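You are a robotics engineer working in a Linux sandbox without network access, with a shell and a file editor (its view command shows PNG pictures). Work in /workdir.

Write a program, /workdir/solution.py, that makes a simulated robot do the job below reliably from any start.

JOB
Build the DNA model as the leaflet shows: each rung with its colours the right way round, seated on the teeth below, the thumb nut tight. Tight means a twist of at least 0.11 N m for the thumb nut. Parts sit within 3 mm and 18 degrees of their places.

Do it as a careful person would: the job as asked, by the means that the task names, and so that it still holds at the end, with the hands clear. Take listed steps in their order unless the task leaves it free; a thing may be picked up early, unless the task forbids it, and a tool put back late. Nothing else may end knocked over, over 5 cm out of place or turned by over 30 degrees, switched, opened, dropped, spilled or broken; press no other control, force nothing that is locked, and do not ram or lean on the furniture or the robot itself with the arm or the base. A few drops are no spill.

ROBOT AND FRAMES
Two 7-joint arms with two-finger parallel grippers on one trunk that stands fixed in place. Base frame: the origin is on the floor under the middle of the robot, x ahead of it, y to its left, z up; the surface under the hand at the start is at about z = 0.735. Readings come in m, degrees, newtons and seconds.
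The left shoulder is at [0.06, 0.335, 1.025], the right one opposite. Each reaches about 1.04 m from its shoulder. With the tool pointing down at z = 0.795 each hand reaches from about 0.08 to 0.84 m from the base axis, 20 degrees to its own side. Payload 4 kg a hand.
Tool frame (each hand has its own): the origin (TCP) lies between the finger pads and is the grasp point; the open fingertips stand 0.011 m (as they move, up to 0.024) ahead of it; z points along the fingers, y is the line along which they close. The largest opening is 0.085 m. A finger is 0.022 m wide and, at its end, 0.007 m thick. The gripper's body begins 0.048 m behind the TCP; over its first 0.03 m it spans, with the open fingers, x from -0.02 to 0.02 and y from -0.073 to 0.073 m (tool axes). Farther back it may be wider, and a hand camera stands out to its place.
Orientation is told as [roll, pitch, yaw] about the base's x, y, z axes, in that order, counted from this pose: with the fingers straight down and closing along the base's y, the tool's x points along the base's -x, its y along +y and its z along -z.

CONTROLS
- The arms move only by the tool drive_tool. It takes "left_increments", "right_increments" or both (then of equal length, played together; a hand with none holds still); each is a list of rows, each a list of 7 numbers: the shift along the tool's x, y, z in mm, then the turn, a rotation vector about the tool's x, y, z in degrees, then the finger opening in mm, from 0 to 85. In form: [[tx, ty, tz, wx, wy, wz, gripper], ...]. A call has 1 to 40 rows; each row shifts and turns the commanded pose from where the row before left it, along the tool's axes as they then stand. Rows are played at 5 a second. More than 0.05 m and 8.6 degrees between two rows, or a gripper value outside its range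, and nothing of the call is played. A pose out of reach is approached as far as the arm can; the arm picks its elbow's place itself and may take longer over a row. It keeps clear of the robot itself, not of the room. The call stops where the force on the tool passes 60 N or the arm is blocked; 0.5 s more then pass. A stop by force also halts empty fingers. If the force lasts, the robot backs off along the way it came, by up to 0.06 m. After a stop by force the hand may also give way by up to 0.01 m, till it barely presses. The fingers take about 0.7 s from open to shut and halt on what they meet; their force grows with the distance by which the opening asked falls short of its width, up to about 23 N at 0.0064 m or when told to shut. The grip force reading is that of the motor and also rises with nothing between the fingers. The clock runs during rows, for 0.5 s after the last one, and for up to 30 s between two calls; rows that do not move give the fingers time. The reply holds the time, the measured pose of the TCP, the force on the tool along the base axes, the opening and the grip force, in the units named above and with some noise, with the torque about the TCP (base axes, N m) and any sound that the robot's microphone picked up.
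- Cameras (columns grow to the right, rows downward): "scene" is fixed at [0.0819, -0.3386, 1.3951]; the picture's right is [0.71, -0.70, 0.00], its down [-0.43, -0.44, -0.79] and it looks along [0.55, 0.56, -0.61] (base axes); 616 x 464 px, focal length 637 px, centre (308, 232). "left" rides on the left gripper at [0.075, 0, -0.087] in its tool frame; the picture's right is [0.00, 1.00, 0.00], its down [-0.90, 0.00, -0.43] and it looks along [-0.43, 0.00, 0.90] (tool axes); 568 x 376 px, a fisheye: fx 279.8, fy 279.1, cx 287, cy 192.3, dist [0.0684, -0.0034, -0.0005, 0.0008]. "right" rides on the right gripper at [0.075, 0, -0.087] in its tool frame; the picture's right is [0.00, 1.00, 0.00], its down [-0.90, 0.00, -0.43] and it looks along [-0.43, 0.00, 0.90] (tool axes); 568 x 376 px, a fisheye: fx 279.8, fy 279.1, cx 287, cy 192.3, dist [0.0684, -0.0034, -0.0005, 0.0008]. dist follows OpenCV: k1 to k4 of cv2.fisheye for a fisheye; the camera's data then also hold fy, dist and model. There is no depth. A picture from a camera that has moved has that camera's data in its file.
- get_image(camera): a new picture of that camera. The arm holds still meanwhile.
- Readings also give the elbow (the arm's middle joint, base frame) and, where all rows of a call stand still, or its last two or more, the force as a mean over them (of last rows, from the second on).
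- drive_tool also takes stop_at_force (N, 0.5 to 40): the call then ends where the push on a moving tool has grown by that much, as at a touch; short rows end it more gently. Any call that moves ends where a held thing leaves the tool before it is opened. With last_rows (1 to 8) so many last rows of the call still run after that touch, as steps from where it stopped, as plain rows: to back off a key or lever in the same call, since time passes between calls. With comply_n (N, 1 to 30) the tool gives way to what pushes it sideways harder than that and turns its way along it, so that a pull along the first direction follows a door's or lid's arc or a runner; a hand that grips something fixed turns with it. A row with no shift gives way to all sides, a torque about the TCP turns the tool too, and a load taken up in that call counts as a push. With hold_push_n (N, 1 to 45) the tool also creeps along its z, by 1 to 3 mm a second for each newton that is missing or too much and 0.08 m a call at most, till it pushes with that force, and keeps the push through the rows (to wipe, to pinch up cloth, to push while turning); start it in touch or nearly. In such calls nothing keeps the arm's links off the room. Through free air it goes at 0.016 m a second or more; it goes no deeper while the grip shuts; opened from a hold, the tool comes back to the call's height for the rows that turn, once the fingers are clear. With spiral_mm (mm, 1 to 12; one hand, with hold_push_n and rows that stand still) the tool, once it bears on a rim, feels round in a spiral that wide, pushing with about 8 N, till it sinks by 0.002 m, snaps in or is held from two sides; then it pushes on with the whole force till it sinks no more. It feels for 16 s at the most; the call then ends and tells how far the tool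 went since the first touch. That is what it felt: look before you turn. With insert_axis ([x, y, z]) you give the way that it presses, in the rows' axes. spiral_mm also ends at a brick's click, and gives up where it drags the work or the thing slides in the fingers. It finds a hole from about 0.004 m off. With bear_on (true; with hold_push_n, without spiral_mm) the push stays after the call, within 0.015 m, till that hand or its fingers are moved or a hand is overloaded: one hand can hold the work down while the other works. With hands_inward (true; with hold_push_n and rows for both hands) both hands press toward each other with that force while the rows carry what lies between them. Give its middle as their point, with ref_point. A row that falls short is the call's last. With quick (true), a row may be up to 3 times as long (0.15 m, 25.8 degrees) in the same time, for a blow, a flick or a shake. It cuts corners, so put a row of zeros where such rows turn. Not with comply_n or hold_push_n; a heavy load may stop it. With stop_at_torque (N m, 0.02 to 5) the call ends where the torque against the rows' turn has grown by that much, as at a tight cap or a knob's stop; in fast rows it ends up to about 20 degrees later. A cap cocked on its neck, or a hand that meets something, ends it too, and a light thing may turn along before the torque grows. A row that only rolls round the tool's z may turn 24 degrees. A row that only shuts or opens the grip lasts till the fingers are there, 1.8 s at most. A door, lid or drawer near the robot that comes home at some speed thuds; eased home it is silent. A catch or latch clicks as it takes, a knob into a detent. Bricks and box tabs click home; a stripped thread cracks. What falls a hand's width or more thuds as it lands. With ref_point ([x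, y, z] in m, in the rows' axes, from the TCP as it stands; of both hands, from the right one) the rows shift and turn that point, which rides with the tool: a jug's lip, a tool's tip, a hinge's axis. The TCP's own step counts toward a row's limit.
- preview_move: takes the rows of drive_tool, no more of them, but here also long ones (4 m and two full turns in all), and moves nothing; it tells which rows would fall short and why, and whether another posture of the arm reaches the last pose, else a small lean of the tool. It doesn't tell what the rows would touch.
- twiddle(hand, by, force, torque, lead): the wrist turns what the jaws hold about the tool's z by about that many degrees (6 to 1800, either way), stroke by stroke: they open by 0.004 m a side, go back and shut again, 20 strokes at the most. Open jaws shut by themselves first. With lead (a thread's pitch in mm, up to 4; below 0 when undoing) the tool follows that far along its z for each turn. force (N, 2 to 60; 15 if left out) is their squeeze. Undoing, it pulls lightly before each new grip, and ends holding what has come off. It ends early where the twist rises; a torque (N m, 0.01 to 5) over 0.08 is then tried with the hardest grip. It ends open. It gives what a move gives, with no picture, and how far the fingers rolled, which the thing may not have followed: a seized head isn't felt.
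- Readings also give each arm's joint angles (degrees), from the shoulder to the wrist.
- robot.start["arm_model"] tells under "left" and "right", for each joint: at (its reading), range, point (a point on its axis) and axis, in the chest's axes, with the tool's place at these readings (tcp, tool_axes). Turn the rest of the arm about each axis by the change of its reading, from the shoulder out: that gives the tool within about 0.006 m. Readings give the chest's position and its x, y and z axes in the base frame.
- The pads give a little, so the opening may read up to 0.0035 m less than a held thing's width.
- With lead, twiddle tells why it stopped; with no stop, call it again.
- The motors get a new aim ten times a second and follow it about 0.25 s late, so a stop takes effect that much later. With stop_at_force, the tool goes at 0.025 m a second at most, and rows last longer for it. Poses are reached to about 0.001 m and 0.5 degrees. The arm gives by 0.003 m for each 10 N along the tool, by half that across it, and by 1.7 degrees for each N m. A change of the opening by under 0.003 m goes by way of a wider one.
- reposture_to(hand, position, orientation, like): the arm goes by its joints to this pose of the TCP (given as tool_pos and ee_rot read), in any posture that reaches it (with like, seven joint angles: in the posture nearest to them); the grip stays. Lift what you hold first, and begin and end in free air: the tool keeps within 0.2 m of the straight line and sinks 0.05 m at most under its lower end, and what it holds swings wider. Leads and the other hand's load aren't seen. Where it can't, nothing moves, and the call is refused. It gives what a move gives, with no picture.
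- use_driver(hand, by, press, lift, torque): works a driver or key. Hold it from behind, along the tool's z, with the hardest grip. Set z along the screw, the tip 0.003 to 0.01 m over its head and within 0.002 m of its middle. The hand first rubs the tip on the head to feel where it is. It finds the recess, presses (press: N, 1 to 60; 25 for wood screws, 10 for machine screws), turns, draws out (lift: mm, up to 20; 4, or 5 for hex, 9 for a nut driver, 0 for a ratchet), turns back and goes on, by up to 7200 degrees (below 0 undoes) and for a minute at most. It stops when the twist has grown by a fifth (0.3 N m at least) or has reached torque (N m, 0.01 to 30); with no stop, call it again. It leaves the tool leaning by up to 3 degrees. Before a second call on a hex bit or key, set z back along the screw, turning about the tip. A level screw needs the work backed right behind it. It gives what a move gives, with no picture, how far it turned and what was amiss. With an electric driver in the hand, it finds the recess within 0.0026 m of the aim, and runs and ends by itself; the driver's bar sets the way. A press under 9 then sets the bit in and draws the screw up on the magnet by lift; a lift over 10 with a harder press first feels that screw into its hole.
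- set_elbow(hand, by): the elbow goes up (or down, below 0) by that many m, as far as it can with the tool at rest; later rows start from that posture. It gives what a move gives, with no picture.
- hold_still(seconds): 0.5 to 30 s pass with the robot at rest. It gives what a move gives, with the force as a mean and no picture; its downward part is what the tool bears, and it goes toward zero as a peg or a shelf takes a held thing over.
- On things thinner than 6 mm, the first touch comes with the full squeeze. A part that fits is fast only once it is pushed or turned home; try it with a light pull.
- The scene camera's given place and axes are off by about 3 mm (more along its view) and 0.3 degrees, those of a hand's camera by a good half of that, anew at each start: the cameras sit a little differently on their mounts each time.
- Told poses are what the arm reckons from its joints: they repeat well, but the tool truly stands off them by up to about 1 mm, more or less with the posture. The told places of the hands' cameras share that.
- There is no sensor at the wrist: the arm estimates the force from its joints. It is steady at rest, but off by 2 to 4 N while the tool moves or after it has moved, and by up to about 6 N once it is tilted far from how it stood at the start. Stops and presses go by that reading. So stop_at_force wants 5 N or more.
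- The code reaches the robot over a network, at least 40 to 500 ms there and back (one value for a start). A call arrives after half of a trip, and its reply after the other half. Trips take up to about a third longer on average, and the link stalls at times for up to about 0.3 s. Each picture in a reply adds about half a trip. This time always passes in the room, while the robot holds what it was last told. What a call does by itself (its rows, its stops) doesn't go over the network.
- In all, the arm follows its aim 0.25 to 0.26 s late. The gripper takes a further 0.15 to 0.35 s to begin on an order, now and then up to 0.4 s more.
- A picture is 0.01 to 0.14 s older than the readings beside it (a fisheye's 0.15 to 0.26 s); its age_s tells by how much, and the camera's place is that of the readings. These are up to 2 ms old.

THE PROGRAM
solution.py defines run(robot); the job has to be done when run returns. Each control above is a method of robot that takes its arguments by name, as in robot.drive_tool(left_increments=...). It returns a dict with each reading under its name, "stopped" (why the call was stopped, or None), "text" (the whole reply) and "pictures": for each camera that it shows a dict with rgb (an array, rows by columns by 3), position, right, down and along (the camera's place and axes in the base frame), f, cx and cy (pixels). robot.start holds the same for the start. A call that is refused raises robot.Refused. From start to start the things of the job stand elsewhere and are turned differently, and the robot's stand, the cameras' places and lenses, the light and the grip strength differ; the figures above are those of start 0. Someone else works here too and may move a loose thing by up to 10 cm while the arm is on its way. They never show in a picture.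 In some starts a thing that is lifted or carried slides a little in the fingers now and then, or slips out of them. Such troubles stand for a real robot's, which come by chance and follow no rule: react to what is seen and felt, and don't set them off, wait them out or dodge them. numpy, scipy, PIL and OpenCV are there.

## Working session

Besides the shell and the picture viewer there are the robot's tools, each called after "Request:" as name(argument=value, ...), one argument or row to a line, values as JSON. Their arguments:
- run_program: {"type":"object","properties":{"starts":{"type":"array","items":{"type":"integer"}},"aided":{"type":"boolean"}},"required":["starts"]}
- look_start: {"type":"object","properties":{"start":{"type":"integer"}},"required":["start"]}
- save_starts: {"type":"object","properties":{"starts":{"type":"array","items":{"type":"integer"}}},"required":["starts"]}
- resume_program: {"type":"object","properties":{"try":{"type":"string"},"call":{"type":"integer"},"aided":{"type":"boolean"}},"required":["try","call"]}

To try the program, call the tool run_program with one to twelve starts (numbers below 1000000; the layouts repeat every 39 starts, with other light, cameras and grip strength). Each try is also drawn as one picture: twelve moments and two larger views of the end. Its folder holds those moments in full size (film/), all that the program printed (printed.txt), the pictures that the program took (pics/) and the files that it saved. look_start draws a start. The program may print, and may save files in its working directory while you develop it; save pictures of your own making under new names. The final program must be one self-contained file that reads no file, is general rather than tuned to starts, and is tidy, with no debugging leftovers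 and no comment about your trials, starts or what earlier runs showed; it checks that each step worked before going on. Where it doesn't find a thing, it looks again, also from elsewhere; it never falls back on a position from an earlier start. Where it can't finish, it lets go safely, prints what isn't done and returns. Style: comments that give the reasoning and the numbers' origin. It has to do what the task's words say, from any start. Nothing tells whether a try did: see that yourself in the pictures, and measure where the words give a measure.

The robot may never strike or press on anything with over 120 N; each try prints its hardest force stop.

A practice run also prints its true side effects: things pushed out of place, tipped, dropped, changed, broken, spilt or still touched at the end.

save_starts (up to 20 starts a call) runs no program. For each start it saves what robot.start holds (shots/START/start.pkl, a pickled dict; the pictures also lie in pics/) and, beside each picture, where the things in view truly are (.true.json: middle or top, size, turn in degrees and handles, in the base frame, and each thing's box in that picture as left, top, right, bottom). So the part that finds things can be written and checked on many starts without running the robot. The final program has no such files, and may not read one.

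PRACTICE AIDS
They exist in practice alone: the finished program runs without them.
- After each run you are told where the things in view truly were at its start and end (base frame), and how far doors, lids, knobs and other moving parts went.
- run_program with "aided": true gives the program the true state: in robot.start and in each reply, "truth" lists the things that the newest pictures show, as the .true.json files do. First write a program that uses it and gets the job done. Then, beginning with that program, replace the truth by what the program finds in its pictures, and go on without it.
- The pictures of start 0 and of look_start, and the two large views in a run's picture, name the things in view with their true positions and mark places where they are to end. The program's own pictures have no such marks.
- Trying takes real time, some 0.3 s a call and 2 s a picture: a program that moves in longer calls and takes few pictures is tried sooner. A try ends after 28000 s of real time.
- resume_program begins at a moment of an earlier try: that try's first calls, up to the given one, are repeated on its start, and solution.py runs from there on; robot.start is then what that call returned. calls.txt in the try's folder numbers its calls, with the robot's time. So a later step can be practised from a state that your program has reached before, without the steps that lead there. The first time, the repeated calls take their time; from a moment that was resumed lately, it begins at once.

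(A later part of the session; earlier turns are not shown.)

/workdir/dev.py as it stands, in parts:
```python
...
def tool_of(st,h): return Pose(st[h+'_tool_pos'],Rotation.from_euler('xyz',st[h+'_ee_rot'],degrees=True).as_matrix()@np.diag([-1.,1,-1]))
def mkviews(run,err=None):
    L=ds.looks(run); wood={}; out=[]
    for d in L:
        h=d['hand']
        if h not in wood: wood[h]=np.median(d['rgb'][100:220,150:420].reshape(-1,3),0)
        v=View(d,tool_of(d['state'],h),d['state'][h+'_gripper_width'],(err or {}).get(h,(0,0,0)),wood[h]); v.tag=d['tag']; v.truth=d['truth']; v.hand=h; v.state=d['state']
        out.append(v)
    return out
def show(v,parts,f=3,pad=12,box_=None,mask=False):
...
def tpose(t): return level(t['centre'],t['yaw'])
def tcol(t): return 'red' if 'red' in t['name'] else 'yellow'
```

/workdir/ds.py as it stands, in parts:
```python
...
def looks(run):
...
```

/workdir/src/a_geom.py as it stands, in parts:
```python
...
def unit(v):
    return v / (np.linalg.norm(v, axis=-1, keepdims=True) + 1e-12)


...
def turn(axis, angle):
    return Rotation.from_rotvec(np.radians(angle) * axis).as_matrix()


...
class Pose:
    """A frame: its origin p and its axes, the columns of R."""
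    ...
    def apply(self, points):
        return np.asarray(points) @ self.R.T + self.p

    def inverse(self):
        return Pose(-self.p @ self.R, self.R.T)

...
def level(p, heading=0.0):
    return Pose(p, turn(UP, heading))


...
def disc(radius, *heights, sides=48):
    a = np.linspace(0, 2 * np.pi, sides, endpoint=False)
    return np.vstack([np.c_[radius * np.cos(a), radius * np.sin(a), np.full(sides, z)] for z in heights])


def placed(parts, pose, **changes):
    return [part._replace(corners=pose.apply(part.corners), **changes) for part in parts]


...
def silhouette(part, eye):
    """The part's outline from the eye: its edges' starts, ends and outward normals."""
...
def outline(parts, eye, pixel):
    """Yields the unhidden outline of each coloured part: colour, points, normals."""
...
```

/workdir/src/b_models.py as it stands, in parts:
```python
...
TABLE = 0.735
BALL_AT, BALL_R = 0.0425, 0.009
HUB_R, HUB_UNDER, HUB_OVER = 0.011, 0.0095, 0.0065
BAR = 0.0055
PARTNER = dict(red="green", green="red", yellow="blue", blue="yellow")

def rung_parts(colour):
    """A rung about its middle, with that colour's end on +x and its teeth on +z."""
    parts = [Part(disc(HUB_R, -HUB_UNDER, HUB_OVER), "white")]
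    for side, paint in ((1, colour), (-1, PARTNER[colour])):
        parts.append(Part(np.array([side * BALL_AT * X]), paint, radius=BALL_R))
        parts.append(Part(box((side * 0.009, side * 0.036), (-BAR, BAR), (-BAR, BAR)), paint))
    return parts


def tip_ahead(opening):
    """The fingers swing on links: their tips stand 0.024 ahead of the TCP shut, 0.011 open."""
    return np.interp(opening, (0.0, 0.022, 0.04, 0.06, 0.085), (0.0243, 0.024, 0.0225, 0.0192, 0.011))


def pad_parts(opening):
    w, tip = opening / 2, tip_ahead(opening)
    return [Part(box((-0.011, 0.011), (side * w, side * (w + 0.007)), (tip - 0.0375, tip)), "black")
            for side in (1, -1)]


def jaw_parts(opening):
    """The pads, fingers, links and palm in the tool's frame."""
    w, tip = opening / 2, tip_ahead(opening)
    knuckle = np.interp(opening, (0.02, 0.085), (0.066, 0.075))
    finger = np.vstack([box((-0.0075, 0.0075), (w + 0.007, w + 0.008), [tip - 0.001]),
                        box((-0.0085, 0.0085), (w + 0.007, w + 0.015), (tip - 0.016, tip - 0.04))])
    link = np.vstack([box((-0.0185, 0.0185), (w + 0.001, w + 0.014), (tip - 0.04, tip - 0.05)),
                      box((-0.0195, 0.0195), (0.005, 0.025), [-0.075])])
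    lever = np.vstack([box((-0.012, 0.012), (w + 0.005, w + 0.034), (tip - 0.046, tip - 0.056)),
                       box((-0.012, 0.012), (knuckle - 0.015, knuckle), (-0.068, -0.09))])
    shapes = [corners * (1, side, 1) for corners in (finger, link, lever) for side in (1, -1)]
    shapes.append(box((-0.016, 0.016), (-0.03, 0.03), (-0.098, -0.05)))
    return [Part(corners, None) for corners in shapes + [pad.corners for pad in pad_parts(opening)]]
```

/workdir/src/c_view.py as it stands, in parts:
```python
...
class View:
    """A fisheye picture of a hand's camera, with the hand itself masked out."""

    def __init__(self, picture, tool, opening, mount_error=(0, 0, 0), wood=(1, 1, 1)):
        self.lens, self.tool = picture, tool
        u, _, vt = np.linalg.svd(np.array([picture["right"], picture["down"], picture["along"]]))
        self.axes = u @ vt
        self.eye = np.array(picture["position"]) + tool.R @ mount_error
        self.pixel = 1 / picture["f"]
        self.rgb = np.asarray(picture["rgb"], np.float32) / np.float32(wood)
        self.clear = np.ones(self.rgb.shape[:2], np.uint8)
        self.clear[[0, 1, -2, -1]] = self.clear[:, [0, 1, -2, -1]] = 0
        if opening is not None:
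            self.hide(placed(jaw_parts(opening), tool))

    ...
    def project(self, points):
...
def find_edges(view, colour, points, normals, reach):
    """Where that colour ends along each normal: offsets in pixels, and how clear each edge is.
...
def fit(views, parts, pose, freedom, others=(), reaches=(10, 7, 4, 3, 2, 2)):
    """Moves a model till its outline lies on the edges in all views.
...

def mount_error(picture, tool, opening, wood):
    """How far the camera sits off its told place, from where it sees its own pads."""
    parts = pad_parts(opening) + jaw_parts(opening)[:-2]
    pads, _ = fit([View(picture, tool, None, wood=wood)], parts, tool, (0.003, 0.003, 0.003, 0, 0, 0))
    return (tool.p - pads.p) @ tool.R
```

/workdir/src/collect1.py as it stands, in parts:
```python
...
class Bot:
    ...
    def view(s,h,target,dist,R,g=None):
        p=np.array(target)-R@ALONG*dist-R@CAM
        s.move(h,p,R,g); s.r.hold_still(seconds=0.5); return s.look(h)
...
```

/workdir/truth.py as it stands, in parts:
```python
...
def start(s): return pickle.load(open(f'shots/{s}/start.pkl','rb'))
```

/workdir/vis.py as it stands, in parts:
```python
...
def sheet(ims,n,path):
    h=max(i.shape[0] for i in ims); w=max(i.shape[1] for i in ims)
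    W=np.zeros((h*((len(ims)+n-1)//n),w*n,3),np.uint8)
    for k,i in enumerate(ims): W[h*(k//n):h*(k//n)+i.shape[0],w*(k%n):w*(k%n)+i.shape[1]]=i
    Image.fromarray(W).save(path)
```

View /workdir/v/a.png

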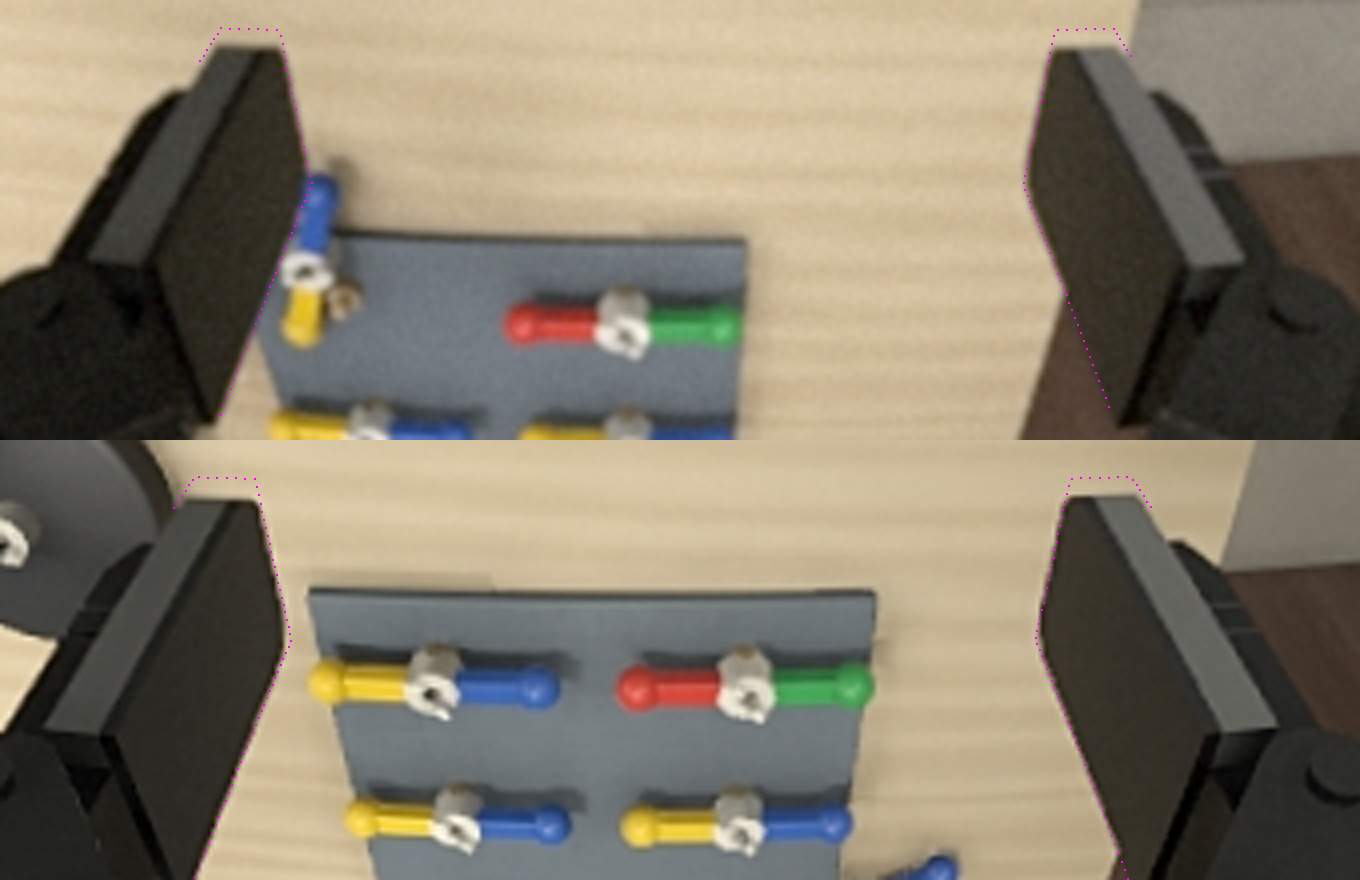

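```bash
cd /workdir && cat > t1.py <<'E'
from dev import *
def cam(d):
    u,_,vt=np.linalg.svd(np.array([d['right'],d['down'],d['along']]).T); return Pose(d['position'],u@vt)
M=[]
for s in range(40):
    S=truth.start(s)
    for h in('left','right'):
        m=tool_of(S,h).inverse()@cam(S['pictures'][h]); M.append(np.r_[m.p*1000,Rotation.from_matrix(m.R).as_euler('zyx',degrees=True)])
M=np.array(M); print(M.mean(0),M.std(0)); print(S['pictures']['left']['position'],S['pictures']['left']['along'])
for d in ds.looks('009_start22'):
    m=tool_of(d['state'],d['hand']).inverse()@cam(d); print(d['tag'],np.round(np.r_[m.p*1000,Rotation.from_matrix(m.R).as_euler('zyx',degrees=True)]-M.mean(0),2),d['age_s'])
E
python t1.py
```

```text
[ 75.0944   0.0246 -86.7818  90.0019 -25.4719   0.0067] [0.6363 0.5346 0.3025 0.0571 0.0608 0.0699]
[0.4004 0.264  1.1398] [ 0.4313  0.0003 -0.9022]
001_right_cal [ 1.4  -0.66 -0.55 -0.02  0.1  -0.05] 0.246
002_left_cal [-1.19  0.31  0.56  0.09  0.12  0.07] 0.183
003_right_survey [ 0.66 -0.02 -0.62  0.04 -0.12 -0.02] 0.234
004_right_survey [ 1.36 -0.23  0.22  0.04 -0.1   0.06] 0.224
005_right_survey [ 1.15  0.08 -0.12  0.08 -0.08  0.04] 0.254
006_left_survey [-0.34 -0.02  0.51  0.01 -0.07  0.01] 0.172
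007_left_survey [-0.49 -0.58  0.34  0.09 -0.06 -0.  ] 0.176
008_left_survey [-0.74 -1.18 -0.19  0.1  -0.23 -0.1 ] 0.177
009_right_odd [ 0.75  0.31 -0.15  0.1  -0.04  0.07] 0.235
010_right_odd [ 0.45 -0.66  0.05  0.04 -0.01  0.03] 0.225
011_right_odd [ 1.61  0.4  -0.62  0.03 -0.05 -0.05] 0.234
012_right_odd [ 1.11  0.15 -0.22  0.03 -0.08 -0.01] 0.237
013_left_hover [ 1.08  0.79  1.09  0.03 -0.1   0.17] 0.174
014_left_hover [ 0.69  0.79  0.27 -0.   -0.03  0.05] 0.164
015_left_around [ 0.78  0.51  0.31  0.04 -0.03  0.02] 0.185
016_left_shut [ 0.39  0.71  0.45  0.05 -0.02  0.  ] 0.152
017_left_held [ 0.62  0.35  0.33 -0.01 -0.03 -0.05] 0.165
018_left_tip [-0.12  0.67  0.72 -0.01 -0.03 -0.  ] 0.165
019_left_tip [ 0.05  0.28  0.56  0.1  -0.08 -0.04] 0.179
020_left_over [-0.16  0.55  0.27  0.05  0.03  0.09] 0.16
021_left_in [-0.02  0.44  0.75  0.01 -0.04  0.02] 0.16
022_left_seat [-0.05  0.34  0.76 -0.01 -0.01 -0.04] 0.176
023_left_built [ 0.06  0.42  0.56  0.01 -0.02  0.04] 0.17
024_left_built [-0.32  0.8   0.44  0.02 -0.    0.03] 0.183
```

```bash
cd /workdir && cat > t1.py <<'E'
from dev import *
import dev
for s in (22,5):
  V=mkviews(f'009_start{s}')
  for v in V:
    T=[t for t in v.truth if ' and ' in t['name'] and t['tilt']<1]
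    if not any(k in v.tag for k in('survey','odd','hover','tip','built')): continue
    T=[t for t in T if t['centre'][2]<0.762 and np.linalg.norm(v.eye-t['centre'])<0.45 and unit(t['centre']-v.eye)@v.axes[2]>0.5]
    if len(T)<2: continue
    F=Pose(v.eye,v.tool.R); parts=[p for t in T for p in placed(rung_parts(tcol(t)),F.inverse()@tpose(t))]
    t0=time.time(); P,q=fit([v],parts,F,(0.003,0.003,0.003,0.3,0.3,0.3))
    d=F.inverse()@P; told=v.tool.inverse().apply(v.eye)*1000-[75,0,-87]
    print(v.tag,len(T),'err',np.round(-d.p*1000,1),np.round(Rotation.from_matrix(d.R).as_rotvec(degrees=True),2),'told',np.round(told,1),'sum',np.round(told-d.p*1000,1),'q %.2f t %.2f'%(q,time.time()-t0))
    if s==22 and v.tag=='014_left_hover': Image.fromarray(show(v,placed(parts,P),3,box_=(200,40,568,260))).save('v/a.png')
E
python t1.py
```

```text
003_right_survey 3 err [1.  1.3 0.3] [ 0.07 -0.08  0.08] told [ 0.8  0.  -0.4] sum [ 1.8  1.3 -0.1] q 0.80 t 0.23
004_right_survey 4 err [0.4 1.9 0.1] [ 0.12 -0.04  0.05] told [ 1.5 -0.2  0.4] sum [1.9 1.6 0.5] q 0.97 t 0.17
005_right_survey 4 err [-0.1  2.7 -0.1] [0.19 0.01 0.03] told [1.2 0.1 0.1] sum [1.2 2.8 0. ] q 0.90 t 0.18
006_left_survey 4 err [-0.1  0.8  0.7] [ 0.09 -0.03 -0.04] told [-0.2  0.   0.7] sum [-0.3  0.8  1.5] q 0.82 t 0.18
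007_left_survey 4 err [0.3 2.1 0.8] [ 0.14 -0.03 -0.01] told [-0.4 -0.6  0.6] sum [-0.1  1.6  1.3] q 0.84 t 0.20
008_left_survey 5 err [0.2 1.7 1.4] [ 0.13 -0.04 -0.09] told [-0.6 -1.2  0. ] sum [-0.5  0.5  1.5] q 0.91 t 0.24
009_right_odd 4 err [-0.8  2.  -0.7] [0.13 0.03 0.14] told [0.8 0.3 0.1] sum [ 0.1  2.3 -0.6] q 0.79 t 0.11
010_right_odd 5 err [-1.2  1.7  0.4] [0.1  0.02 0.13] told [ 0.5 -0.6  0.3] sum [-0.7  1.1  0.7] q 0.59 t 0.12
011_right_odd 5 err [-0.3 -0.1  0.9] [-0.02 -0.03 -0.01] told [ 1.7  0.4 -0.4] sum [1.4 0.4 0.5] q 0.83 t 0.11
012_right_odd 4 err [-0.8  1.9 -0.3] [-0.   -0.02  0.03] told [1.2 0.2 0. ] sum [ 0.4  2.1 -0.3] q 0.87 t 0.09
013_left_hover 5 err [-1.2 -0.8  0.5] [0.06 0.02 0.04] told [1.2 0.8 1.3] sum [-0.   0.   1.8] q 0.78 t 0.10
014_left_hover 5 err [-2.6  1.1  1.5] [-0.01  0.01 -0.04] told [0.8 0.8 0.5] sum [-1.9  1.9  2. ] q 0.72 t 0.18
018_left_tip 3 err [-1.2  1.   0.4] [ 0.06  0.05 -0.04] told [-0.   0.7  0.9] sum [-1.3  1.7  1.3] q 0.91 t 0.06
019_left_tip 3 err [-1.5  0.1  0.9] [ 0.01  0.07 -0.04] told [0.1 0.3 0.8] sum [-1.4  0.4  1.7] q 0.80 t 0.06
023_left_built 5 err [-1.9  0.6  1.3] [ 0.04 -0.01 -0.03] told [0.2 0.4 0.8] sum [-1.7  1.   2. ] q 0.83 t 0.10
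024_left_built 5 err [-2.5 -0.9 -0.4] [ 0.01 -0.01 -0.1 ] told [-0.2  0.8  0.7] sum [-2.7 -0.   0.3] q 0.62 t 0.20
004_right_survey 3 err [ 0.   0.4 -1. ] [ 0.05  0.04 -0.04] told [ 1.3 -0.1 -0.1] sum [ 1.4  0.3 -1.2] q 0.93 t 0.06
005_right_survey 3 err [ 0.1  0.1 -2. ] [ 0.02  0.02 -0.07] told [1.3 0.8 0.5] sum [ 1.3  0.9 -1.5] q 0.97 t 0.06
006_left_survey 2 err [-0.9  0.2 -0.8] [0.01 0.08 0.01] told [-0.3 -0.4  0.7] sum [-1.2 -0.2 -0.1] q 0.78 t 0.04
007_left_survey 5 err [ 0.2  0.2 -1.9] [-0.02  0.05  0.04] told [-0.4  0.   0.7] sum [-0.2  0.2 -1.2] q 0.71 t 0.10
008_left_survey 5 err [-0.  -0.2 -1.9] [-0.04  0.02  0.01] told [-0.1 -0.2  0.8] sum [-0.1 -0.4 -1.1] q 0.81 t 0.10
009_right_odd 3 err [-0.5 -0.6 -1.7] [ 0.    0.08 -0.04] told [ 0.6 -0.  -0.1] sum [ 0.1 -0.6 -1.8] q 0.84 t 0.06
010_right_odd 3 err [-0.6 -0.6 -0.6] [ 0.    0.04 -0.03] told [ 1.1  0.4 -0.3] sum [ 0.5 -0.2 -0.9] q 0.82 t 0.06
011_right_odd 3 err [ 0.9 -0.4 -3.5] [ 0.05 -0.   -0.12] told [ 0.6  0.2 -0.1] sum [ 1.6 -0.2 -3.6] q 0.93 t 0.07
012_right_odd 3 err [ 1.1 -0.6 -3.4] [ 0.06 -0.01 -0.18] told [ 0.7  0.2 -0.3] sum [ 1.8 -0.4 -3.7] q 0.93 t 0.07
013_left_hover 5 err [ 0.7 -0.5 -3.4] [-0.02  0.03  0.04] told [ 0.7  0.6 -0.1] sum [ 1.4  0.1 -3.5] q 0.77 t 0.11
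014_left_hover 5 err [ 0.5  0.2 -3.9] [0.04 0.05 0.02] told [0.2 0.7 0. ] sum [ 0.7  1.  -3.8] q 0.71 t 0.11
018_left_tip 3 err [-0.4  0.7 -1.1] [ 0.07  0.04 -0.01] told [ 0.3 -0.4  0.9] sum [-0.2  0.2 -0.2] q 0.83 t 0.06
019_left_tip 3 err [-0.2 -0.  -0.9] [ 0.    0.03 -0.01] told [ 1.2 -1.5  0.2] sum [ 1.  -1.5 -0.7] q 0.76 t 0.06
023_left_built 4 err [-0.5  1.2 -1.8] [0.08 0.09 0.03] told [ 0.6 -0.2  1. ] sum [ 0.   1.  -0.8] q 0.63 t 0.07
024_left_built 4 err [-0.9  0.9 -1.8] [0.06 0.11 0.02] told [ 0.2 -0.7  0.3] sum [-0.7  0.2 -1.5] q 0.65 t 0.08
```

View /workdir/v/a.png

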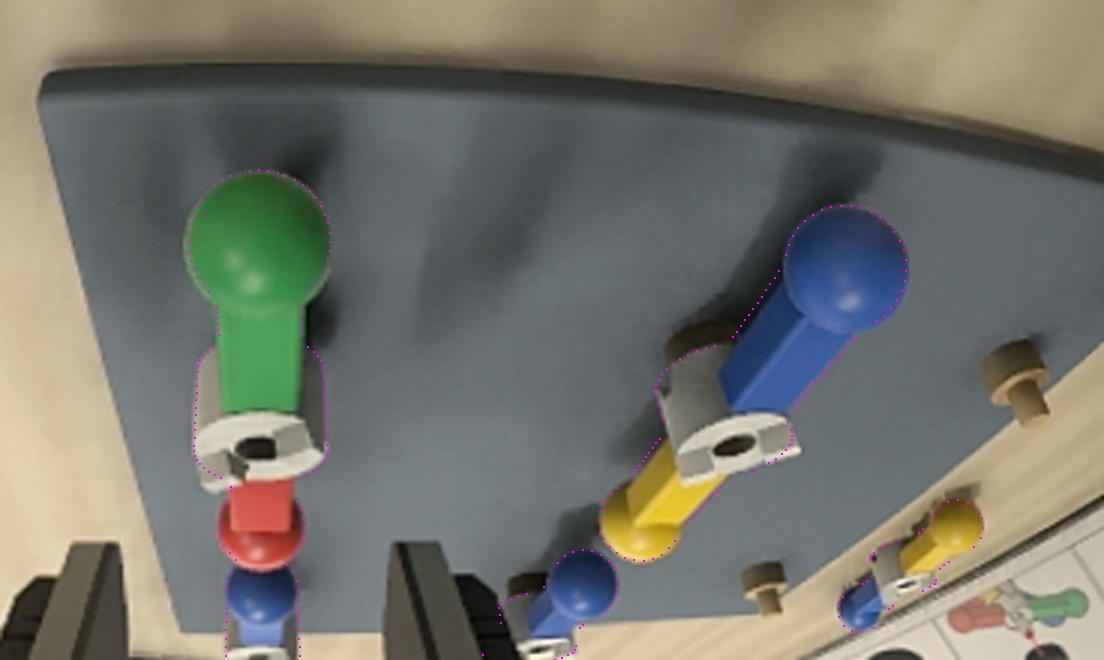

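```bash
cd /workdir && cat > t1.py <<'E'
from dev import *
import dev
from scipy.optimize import least_squares
# relative motion between near views: which source predicts the picture better?
for s in (1,2,5,22,26):
  V=mkviews(f'009_start{s}'); prev=None
  for v in V:
    if not any(k in v.tag for k in('hover','around','held','tip','over','built','_in')): continue
    T=[t for t in v.truth if ' and ' in t['name'] and t['tilt']<1 and t['centre'][2]<0.762 and np.linalg.norm(v.eye-t['centre'])<0.4 and unit(t['centre']-v.eye)@v.axes[2]>0.5]
    grp='A' if v.tag[4:] in('left_hover','left_around','left_held') else 'C' if 'built' in v.tag else 'B'
    if prev is None or prev[0]!=grp:
        W=[]
        for t in T:
            P,q=fit([v],rung_parts(tcol(t)),tpose(t),(0.003,0.003,0.003,1,1,1))
            if q>0.6 and np.linalg.norm(P.p-v.tool.p)>0.075: W+=placed(rung_parts(tcol(t)),P)
        prev=(grp,v,W); continue
    if len(prev[2])<10: continue
    F=Pose(v.eye,v.tool.R); P,q=fit([v],placed(prev[2],F.inverse()),F,(0.003,0.003,0.003,0.0,0.0,0.0))
    e=(F.p-P.p)@F.R*1000; dt=(v.tool.inverse().apply(v.eye)-prev[1].tool.inverse().apply(prev[1].eye))*1000
    print(s,v.tag,'cam-told err',np.round(e,2),'tool-told err',np.round(e+dt,2),'moved',np.round((v.eye-prev[1].eye)@F.R*1000),round(q,2))
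E
python t1.py
```

```text
1 014_left_hover cam-told err [-1.02  0.17  0.72] tool-told err [-0.73  0.17  0.27] moved [ 17. -39.  24.] 0.63
1 015_left_around cam-told err [-1.27 -0.09  0.77] tool-told err [-0.55  0.01  0.5 ] moved [ 34. -39.  49.] 0.58
1 017_left_held cam-told err [-0.67 -0.29 -0.16] tool-told err [-0.34  0.03 -0.74] moved [ 12. -40.  16.] 0.36
1 019_left_tip cam-told err [-0.28 -1.96 -0.14] tool-told err [-0.09 -1.17 -0.05] moved [-1. 80. -1.] 0.82
1 020_left_over cam-told err [-0.25  0.19  0.01] tool-told err [-0.01  0.04  0.18] moved [ 5. 39.  8.] 0.82
1 021_left_in cam-told err [-0.02 -0.51  0.01] tool-told err [ 0.1  -0.41  0.06] moved [23. 41. 32.] 0.88
1 024_left_built cam-told err [ 0.56 -0.71  0.33] tool-told err [ 0.27 -0.96  0.29] moved [ 8. 40. -6.] 0.74
2 016_left_hover cam-told err [-0.27  0.   -0.43] tool-told err [ 0.11  0.1  -0.94] moved [ 15. -39.  23.] 0.67
2 017_left_around cam-told err [ 0.09 -0.04  0.29] tool-told err [-0.01  0.39  0.14] moved [ 35. -40.  50.] 0.57
2 019_left_held cam-told err [-0.02 -0.01 -0.6 ] tool-told err [-0.07  0.03 -0.42] moved [ 11. -40.  16.] 0.34
2 021_left_tip cam-told err [-0.61  0.01 -0.38] tool-told err [-0.4   0.16 -0.04] moved [ 1. 79.  1.] 0.79
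2 022_left_over cam-told err [-0.15 -0.2  -0.06] tool-told err [-0.02  0.54  0.23] moved [ 6. 39. 10.] 0.82
2 023_left_in cam-told err [-0.34  0.22 -0.62] tool-told err [-0.36  0.64  0.11] moved [23. 39. 34.] 0.89
2 026_left_built cam-told err [-0.11  0.01 -0.09] tool-told err [-0.22 -0.27 -0.02] moved [ 7. 39. -5.] 0.91
5 014_left_hover cam-told err [-0.09  1.09 -1.43] tool-told err [-0.57  1.19 -1.33] moved [ 16. -40.  25.] 0.71
5 015_left_around cam-told err [ 0.08  0.86 -1.48] tool-told err [-0.43  1.07 -1.  ] moved [ 33. -38.  50.] 0.55
5 017_left_held cam-told err [-0.35  0.67 -1.37] tool-told err [ 0.09  0.43 -0.58] moved [ 11. -39.  18.] 0.46
22 014_left_hover cam-told err [-1.18  1.42  0.68] tool-told err [-1.57  1.42 -0.15] moved [ 18. -42.  25.] 0.74
22 015_left_around cam-told err [-0.79  0.68  1.29] tool-told err [-1.09  0.4   0.51] moved [ 34. -39.  49.] 0.53
22 017_left_held cam-told err [-0.44  0.53  0.17] tool-told err [-0.91  0.09 -0.59] moved [ 12. -41.  17.] 0.36
22 024_left_built cam-told err [-0.88 -0.19 -0.22] tool-told err [-1.27  0.19 -0.34] moved [ 15.  38. -43.] 0.78
26 014_left_hover cam-told err [-0.5   0.67 -1.01] tool-told err [ 0.19  0.06 -0.23] moved [ 19. -38.  26.] 0.67
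26 015_left_around cam-told err [-0.34  0.5  -0.53] tool-told err [-0.22  0.43 -0.48] moved [ 34. -39.  51.] 0.53
26 017_left_held cam-told err [ 0.18  0.39 -0.61] tool-told err [ 0.35  0.32 -0.57] moved [ 13. -39.  17.] 0.25
26 019_left_tip cam-told err [-0.89 -0.47 -1.85] tool-told err [ 0.01 -0.51 -1.18] moved [-1. 80. -1.] 0.86
26 020_left_over cam-told err [-0.3  -0.29 -1.33] tool-told err [-0.19 -0.44 -1.43] moved [ 5. 41.  6.] 0.83
26 021_left_in cam-told err [ 0.1   0.12 -1.26] tool-told err [-0.32 -0.1  -1.23] moved [22. 42. 31.] 0.86
26 024_left_built cam-told err [-0.34 -0.15 -0.48] tool-told err [-0.28  0.36 -1.09] moved [ 8. 41. -6.] 0.69
```

```bash
cd /workdir && cat > t2.py <<'E'
from dev import *
from scipy.optimize import least_squares
def parts(D,c='red'):
    at,r,by,bz,hr,hu,ho=D/1000
    out=[Part(disc(hr,-hu,ho),'white')]
    for sd,p in((1,c),(-1,PARTNER[c])):
        out+=[Part(np.array([sd*at*X]),p,radius=r),Part(box((sd*0.009,sd*0.036),(-by,by),(-bz,bz)),p)]
    return out
teeth=[Part(box((-0.011,0.011),(-0.003,0.003),(0.006,0.0098))@turn(UP,124.3).T,None)]
D0=np.array([42.5,9,5.2,5.2,11,9,7.])
for s in map(int,sys.argv[1:]):
    V=[v for v in mkviews(f'009_start{s}') if v.hand=='left' and any(k in v.tag for k in('survey','odd','hover','around','held','built','seat'))]
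    T=[t for t in V[-1].truth+V[3].truth if ' and ' in t['name'] and t['tilt']<1 and t['centre'][2]<0.762 and t['centre'][1]>0.2]
    T=list({tuple(t['centre']):t for t in T}.values()); obs=[]; poses=[]
    for j,t in enumerate(T):
        poses.append(tpose(t))
        for i,v in enumerate(V):
            if not any(u['centre']==t['centre'] for u in v.truth) or np.linalg.norm(v.eye-t['centre'])>0.45 or unit(t['centre']-v.eye)@v.axes[2]<0.5: continue
            pp=parts(D0,tcol(t)); P,q=fit([v],pp+teeth,tpose(t),(0.003,0.003,0.003,2,2,2))
            if q<0.6: continue
            for k in range(5):
                one=[p._replace(colour=p.colour if n==k else None) for n,p in enumerate(pp)]+teeth
                for c,pt,n in outline(placed(one,P),v.eye,v.pixel):
                    o,cl=find_edges(v,c,pt,n,2.5); ok=cl>0.2
                    if ok.sum(): obs.append((i,j,k,unit(pt+n*(o*v.pixel*np.linalg.norm(pt-v.eye,axis=1))[:,None]-v.eye)[ok]))
    nv,nr=len(V),len(T)
    def res(x):
        D=x[:7]; sh=x[7:10]; ro=x[10:13]; dv=x[13:13+3*nv].reshape(-1,3); dr=x[13+3*nv:].reshape(-1,6); pp=parts(D); out=[]
        PR=[poses[j]@Pose(dr[j,:3]/1000,Rotation.from_rotvec(dr[j,3:],degrees=True).as_matrix()) for j in range(nr)]
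        Q=Rotation.from_rotvec(ro,degrees=True).as_matrix()
        for i,j,k,rays in obs:
            v=V[i]; eye=PR[j].inverse().apply(v.eye+v.tool.R@(sh+dv[i])/1000); r=rays@(v.tool.R@Q.T@v.tool.R.T@PR[j].R)
            if pp[k].radius:
                d=pp[k].corners[0]-eye; L=np.linalg.norm(d); out.append((np.arccos(r@d/L)-np.arcsin(pp[k].radius/L))/v.pixel)
            else: out.append((r@silhouette(pp[k],eye)[2].T).max(1)/v.pixel)
        return np.concatenate(out+[dv.ravel()/1.0,dr[:,:3].ravel()/0.5,dr[:,3:].ravel()/1.0,sh/3,ro/0.3])
    x0=np.r_[D0,np.zeros(6+3*nv+6*nr)]
    r=least_squares(res,x0,loss='soft_l1',f_scale=0.5,max_nfev=8,diff_step=None,x_scale=1.0)
    x=r.x; print(s,'dims',x[:7].round(2),'shift',x[7:10].round(2),'rot',x[10:13].round(2),'mad',np.median(abs(r.fun)).round(2))
    dv=x[13:13+3*nv].reshape(-1,3); told=np.array([v.tool.inverse().apply(v.eye)*1000 for v in V]); told-=told.mean(0); used=sorted({o[0] for o in obs})
    print('  sd cam-told',dv[used].std(0).round(2),'sd tool-told',(dv+told)[used].std(0).round(2), 'rung dz,tilt',x[13+3*nv:].reshape(-1,6)[:,2:5].mean(0).round(2))
E
(python t2.py 22 5 26 > /tmp/a.txt &  python t2.py 1 2 12 > /tmp/b.txt; wait); cat /tmp/a.txt /tmp/b.txt
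```

```text
22 dims [42.03  9.16  5.54  4.24 10.89  9.43  5.82] shift [-1.51  0.23  1.46] rot [-0.33  0.2   0.28] mad 0.25
  sd cam-told [0.38 0.64 0.27] sd tool-told [0.47 0.54 0.33] rung dz,tilt [-0.03 -0.01 -0.06]
5 dims [41.75  9.09  5.5   4.26 10.92  9.59  5.72] shift [ 0.26  0.49 -2.89] rot [-0.09 -0.04  0.02] mad 0.23
  sd cam-told [0.21 0.5  0.27] sd tool-told [0.44 0.49 0.3 ] rung dz,tilt [0.03 0.03 0.03]
26 dims [41.97  9.01  5.6   4.08 10.83  9.65  6.15] shift [ 0.33  0.49 -2.46] rot [ 0.06 -0.02 -0.02] mad 0.26
  sd cam-told [0.23 0.26 0.17] sd tool-told [0.44 0.44 0.28] rung dz,tilt [-0.51  0.    0.03]
1 dims [41.64  9.12  5.6   4.1  10.95  9.42  5.07] shift [-1.07 -0.27  0.17] rot [ 0.01 -0.05  0.05] mad 0.28
  sd cam-told [1.44 0.37 0.74] sd tool-told [1.44 0.48 0.68] rung dz,tilt [-0.19  0.29  0.06]
2 dims [41.79  9.09  5.5   4.31 10.99  9.43  5.35] shift [ 0.57 -0.28 -0.09] rot [-0.03 -0.   -0.  ] mad 0.23
  sd cam-told [0.32 0.25 0.33] sd tool-told [0.36 0.44 0.58] rung dz,tilt [-0.05  0.1   0.01]
12 dims [41.57  8.98  5.4   4.54 10.82  9.01  6.71] shift [ 1.03  0.52 -2.02] rot [-0.24  0.16  0.11] mad 0.33
  sd cam-told [0.19 0.31 0.23] sd tool-told [0.42 0.34 0.23] rung dz,tilt [-0.3  -0.01  0.14]
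```

```bash
cd /workdir && cat > t1.py <<'E'
from dev import *
CAM=Pose([0.075,0,-0.087],np.array([[0,1,0],[-0.9028,0,-0.4301],[-0.4301,0,0.9028]]).T)
def camtool(d):
    u,_,vt=np.linalg.svd(np.array([d['right'],d['down'],d['along']]).T); return Pose(d['position'],u@vt)@CAM.inverse()
ims=[]
acc=0
for s in range(40):
    S=truth.start(s)
    for h in('left','right'):
        d=S['pictures'][h]; acc=acc+d['rgb'].astype(float)
sh={22:[-1.51,0.23,1.46],5:[0.26,0.49,-2.89],26:[0.33,0.49,-2.46],2:[0.57,-0.28,-0.09]}
for s in (2,26):
    L=ds.looks(f'009_start{s}'); wood=np.median(L[1]['rgb'][100:220,150:420].reshape(-1,3),0)
    for d in L:
        if d['hand']=='left' and any(k in d['tag'] for k in('cal','around')):
            w=d['state']['left_gripper_width']; T=camtool(d); v=View(d,T,w,np.array(sh[s])/1000,wood)
            c=int(v.project(T.apply([0,w/2+0.003,0.015]))[0])
            ims.append(show(v,placed(pad_parts(w),T),7,box_=(c-25,205,c+35,320),mask=0))
sheet(ims,4,'v/a.png')
E
python t1.py
```

```text
(no output)
```

View /workdir/v/a.png

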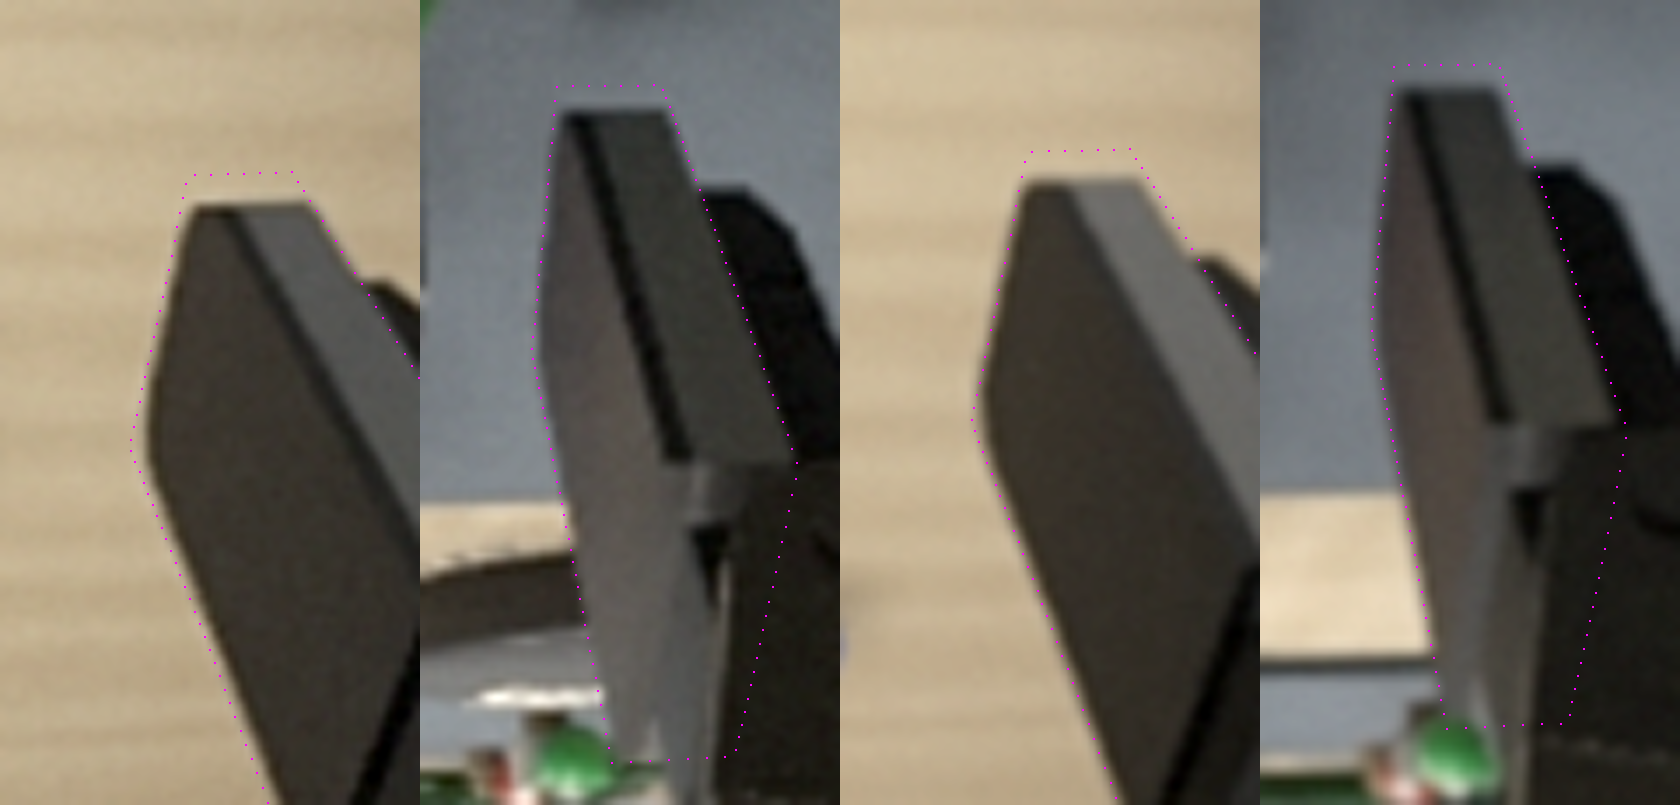

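```bash
cd /workdir && python - <<'E'
s=open('src/c_view.py').read()
s=s.replace('''    def __init__(self, picture, tool, opening, mount_error=(0, 0, 0), wood=(1, 1, 1)):
        self.lens, self.tool = picture, tool
        u, _, vt = np.linalg.svd(np.array([picture["right"], picture["down"], picture["along"]]))
        self.axes = u @ vt
        self.eye = np.array(picture["position"]) + tool.R @ mount_error
''','''    def __init__(self, picture, opening, mount_error=(0, 0, 0), wood=(1, 1, 1)):
        self.lens = picture
        u, _, vt = np.linalg.svd(np.array([picture["right"], picture["down"], picture["along"]]))
        self.axes = u @ vt
        self.tool = tool = Pose(picture["position"], self.axes.T) @ CAMERA.inverse()
        self.eye = np.array(picture["position"]) + tool.R @ mount_error
''')
s=s.replace('''def mount_error(picture, tool, opening, wood):''','''def mount_error(picture, opening, wood):''')
s=s.replace('''    pads, _ = fit([View(picture, tool, None, wood=wood)], parts, tool, (0.003, 0.003, 0.003, 0, 0, 0))
    return (tool.p - pads.p) @ tool.R''','''    view = View(picture, None, wood=wood)
    pads, _ = fit([view], parts, view.tool, (0.003, 0.003, 0.003, 0, 0, 0))
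    return (view.tool.p - pads.p) @ view.tool.R''')
open('src/c_view.py','w').write(s)
s=open('src/b_models.py').read()
s=s.replace('BALL_AT, BALL_R = 0.0425, 0.009','BALL_AT, BALL_R = 0.042, 0.0091').replace('0.011, 0.0095, 0.0065','0.011, 0.0095, 0.0059').replace('BAR = 0.0055\n','').replace('(-BAR, BAR), (-BAR, BAR)','(-0.0055, 0.0055), (-0.0042, 0.0042)')
s=s.replace('def tip_ahead','CAMERA = Pose([0.075, 0, -0.087], turn(Y, -25.47) @ turn(UP, 90))\n\n\ndef tip_ahead')
open('src/b_models.py','w').write(s)
s=open('dev.py').read()
s=s.replace("View(d,tool_of(d['state'],h),","View(d,")
open('dev.py','w').write(s)
E
cat > t1.py <<'E'
from dev import *
print(CAMERA.R.T)
def pads(D,w):
    hw,tip,dw,th=D/1000; w=w/2+dw
    return [Part(box((-hw,hw),(sd*w,sd*(w+th)),(tip-0.0375,tip)),'black') for sd in(1,-1)]
Vs=[]
for s in range(40):
    S=truth.start(s)
    for h in('left','right'):
        d=S['pictures'][h]; Vs.append(View(d,None,wood=np.median(d['rgb'][20:100,150:420].reshape(-1,3),0)))
D=np.array([11,8.,0.3,7]); w=0.085
for it in range(4):
    A=[];B=[];E=[];Q=[]
    for v in Vs:
        P,q=fit([v],pads(D,w)+jaw_parts(w)[:-2],v.tool,(0.003,)*3+(0,0,0)); e=(v.tool.p-P.p)@v.tool.R*1000; Q.append(q)
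        if q<0.7: continue
        E.append(e); eye=P.inverse().apply(v.eye); rays=[]
        for c,pt,n in outline(placed(pads(D,w)+jaw_parts(w)[:-2],P),v.eye,v.pixel):
            o,cl=find_edges(v,c,pt,n,3); rays.append(unit(pt+n*(o*v.pixel*np.linalg.norm(pt-v.eye,axis=1))[:,None]-v.eye)[cl>0.2]@P.R)
        def res(x): return np.concatenate([(r@silhouette(p,eye+x[4:]/1000)[2].T).max(1)/v.pixel for p,r in zip(pads(D+x[:4],w),rays)])
        r0=res(np.zeros(7)); J=np.array([(res(np.eye(7)[i]*0.02)-r0)/0.02 for i in range(7)]).T; W=1/(1+(r0/0.7)**2)/0.5**2/4
        H=J.T@(J*W[:,None]); g=J.T@(W*r0); H[4:,4:]+=np.eye(3)/1.5**2; g[4:]+=e/1.5**2
        K=H[:4,4:]@np.linalg.inv(H[4:,4:]); A.append(H[:4,:4]-K@H[4:,:4]); B.append(g[:4]-K@g[4:])
    D=D-np.linalg.solve(sum(A),sum(B)); E=np.array(E); print(D,len(E),E.mean(0),E.std(0),np.percentile(Q,[10,50,90]))
for s in (1,2,5,12,22,26):
    L=ds.looks(f'009_start{s}'); wood=np.median(L[1]['rgb'][100:220,150:420].reshape(-1,3),0); o=[]
    for d in L[1:8]:
        if d['hand']=='left':
            v=View(d,None,wood=wood); P,q=fit([v],pads(D,w)+jaw_parts(w)[:-2],v.tool,(0.003,)*3+(0,0,0)); o.append(np.r_[(v.tool.p-P.p)@v.tool.R*1000,q].round(1).tolist())
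    print(s,o)
E
python t1.py
```

```text
[[ 0.      1.      0.    ]
 [-0.9028  0.     -0.43  ]
 [-0.43    0.      0.9028]]
[10.9397 11.2444  0.1898  6.4961] 78 [ 0.0441  0.228  -3.4202] [1.2725 0.9313 1.8758] [0.747  0.7881 0.8143]
[11.012  11.5495  0.2768  6.3382] 78 [-0.0894  0.2163 -0.119 ] [1.2619 0.9312 1.8898] [0.759  0.7941 0.8308]
[11.0588 11.666   0.323   6.2591] 78 [ 0.0087  0.2169 -0.0204] [1.2637 0.9333 1.8942] [0.7553 0.7895 0.8247]
[11.1095 11.7178  0.346   6.1936] 78 [ 0.053   0.217  -0.0098] [1.2652 0.9345 1.8987] [0.7494 0.7897 0.8268]
1 [[-1.0, -0.8, -0.5, 0.7], [-1.0, -0.7, -0.6, 0.8], [-1.0, -0.8, -0.6, 0.8], [-1.0, -0.7, -0.6, 0.8]]
2 [[0.3, -0.6, 0.7, 0.8], [0.3, -0.6, 0.7, 0.8], [0.3, -0.6, 0.7, 0.8], [0.3, -0.5, 0.6, 0.8]]
5 [[1.1, 0.4, -2.4, 0.8], [1.0, 0.4, -2.4, 0.8], [1.0, 0.5, -2.4, 0.7], [1.0, 0.5, -2.4, 0.8]]
12 [[2.1, 0.4, -1.4, 0.8], [2.0, 0.4, -1.4, 0.8], [2.0, 0.4, -1.4, 0.8], [2.1, 0.4, -1.4, 0.8]]
22 [[-1.4, 0.9, 3.3, 0.8], [-1.4, 0.9, 3.3, 0.7], [-1.4, 0.8, 3.4, 0.8], [-1.4, 0.8, 3.2, 0.7]]
26 [[0.3, 0.5, -2.1, 0.8], [0.2, 0.5, -2.0, 0.8], [0.2, 0.5, -2.1, 0.8], [0.3, 0.5, -2.1, 0.8]]
```

```bash
cd /workdir && python - <<'E'
s=open('t1.py').read()
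s=s.replace('''    hw,tip,dw,th=D/1000; w=w/2+dw
    return [Part(box((-hw,hw),(sd*w,sd*(w+th)),(tip-0.0375,tip)),'black') for sd in(1,-1)]''','''    c,tip,dw,th=D/1000; w=w/2+dw; hw=0.011
    return [Part(np.vstack([box((-hw,hw),(sd*w,sd*(w+th)),(tip-0.0375,tip-c)),box((c-hw,hw-c),(sd*w,sd*(w+th)),[tip])]),'black') for sd in(1,-1)]''').replace('[11,8.,0.3,7]','[2.5,11.5,0.3,7]')
open('t1.py','w').write(s)
E
python t1.py
```

```text
[[ 0.      1.      0.    ]
 [-0.9028  0.     -0.43  ]
 [-0.43    0.      0.9028]]
[ 3.1342 11.8393  0.3927  6.5955] 80 [0.0935 0.2313 0.0606] [1.2663 0.9291 1.8805] [0.803  0.8577 0.9539]
[ 3.2726 12.0071  0.4491  6.5417] 80 [0.2679 0.2359 0.0208] [1.2632 0.93   1.9197] [0.8606 0.9203 0.9845]
[ 3.318  12.08    0.4634  6.5388] 80 [0.3703 0.2363 0.0123] [1.2631 0.931  1.9246] [0.8579 0.9203 0.9854]
[ 3.332  12.1196  0.4777  6.545 ] 80 [0.3961 0.2362 0.034 ] [1.2626 0.9314 1.9263] [0.8579 0.9203 0.9921]
1 [[-0.6, -0.8, -0.4, 0.9], [-0.6, -0.7, -0.5, 0.9], [-0.7, -0.8, -0.5, 0.9], [-0.6, -0.7, -0.6, 0.9]]
2 [[0.7, -0.6, 0.7, 0.9], [0.7, -0.6, 0.7, 0.9], [0.7, -0.6, 0.7, 0.9], [0.7, -0.5, 0.7, 1.0]]
5 [[1.5, 0.4, -2.3, 0.9], [1.5, 0.4, -2.4, 0.9], [1.4, 0.5, -2.3, 0.9], [1.4, 0.5, -2.4, 0.9]]
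12 [[2.5, 0.4, -1.4, 1.0], [2.4, 0.4, -1.4, 0.9], [2.4, 0.4, -1.5, 0.9], [2.5, 0.4, -1.5, 0.9]]
22 [[-1.0, 0.9, 3.4, 1.0], [-1.0, 0.9, 3.3, 0.9], [-1.0, 0.9, 3.3, 0.9], [-1.0, 0.9, 3.3, 0.9]]
26 [[0.7, 0.5, -2.1, 0.9], [0.6, 0.5, -2.1, 0.9], [0.6, 0.5, -2.1, 1.0], [0.7, 0.5, -2.2, 0.9]]
```

```bash
cd /workdir && python - <<'E'
s=open('src/b_models.py').read()
i=s.index('def pad_parts'); j=s.index('def jaw_parts')
s=s[:i]+'''def pad_parts(opening):
    """The two pads as the hand's camera sees them, with their rounded corners."""
    faces, tip = opening / 2 + np.array([0.0004, 0.007]), tip_ahead(opening) + 0.0008
    return [Part(np.vstack([box((-0.011, 0.011), side * faces, (tip - 0.0375, tip - 0.0032)),
                            box((-0.0078, 0.0078), side * faces, [tip])]), "black") for side in (1, -1)]


'''+s[j:]
open('src/b_models.py','w').write(s)
s=open('dev.py').read()
s=s.replace("        v=View(d,d['state']","        if h not in err: err[h]=mount_error(d,0.085,wood[h])\n        v=View(d,d['state']").replace("def mkviews(run,err=None):","def mkviews(run):\n    err={}").replace("(err or {}).get(h,(0,0,0))","err[h]")
open('dev.py','w').write(s)
E
cat > t1.py <<'E'
from dev import *
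ims=[]
def stand(D):
    return [Part(np.vstack([disc(0.065,0,D[0]-0.002),disc(0.063,D[0])]),'black',0),Part(disc(0.011,D[0],0.0325),'white',2),Part(disc(0.004,0.0325,0.214),'any',3),
            Part(box((-0.027,0.027),(-0.046,-0.021),[D[0]]),'white',1)]
for s,tags in((22,('004_right_survey','024_left_built')),(1,('008_left_survey','018_left_tip'))):
  for v in mkviews(f'009_start{s}'):
    if v.tag in tags:
        t=[t for t in v.truth if t['name']=='helix stand'][0]; P=level([*t['centre'][:2],TABLE],t['yaw'])
        im=show(v,placed(stand([0.018]),P),3); f=min(500/im.shape[1],700/im.shape[0]); ims.append(cv2.resize(im,None,fx=f,fy=f,interpolation=cv2.INTER_AREA))
sheet(ims,4,'v/a.png')
E
python t1.py
```

```text
(no output)
```

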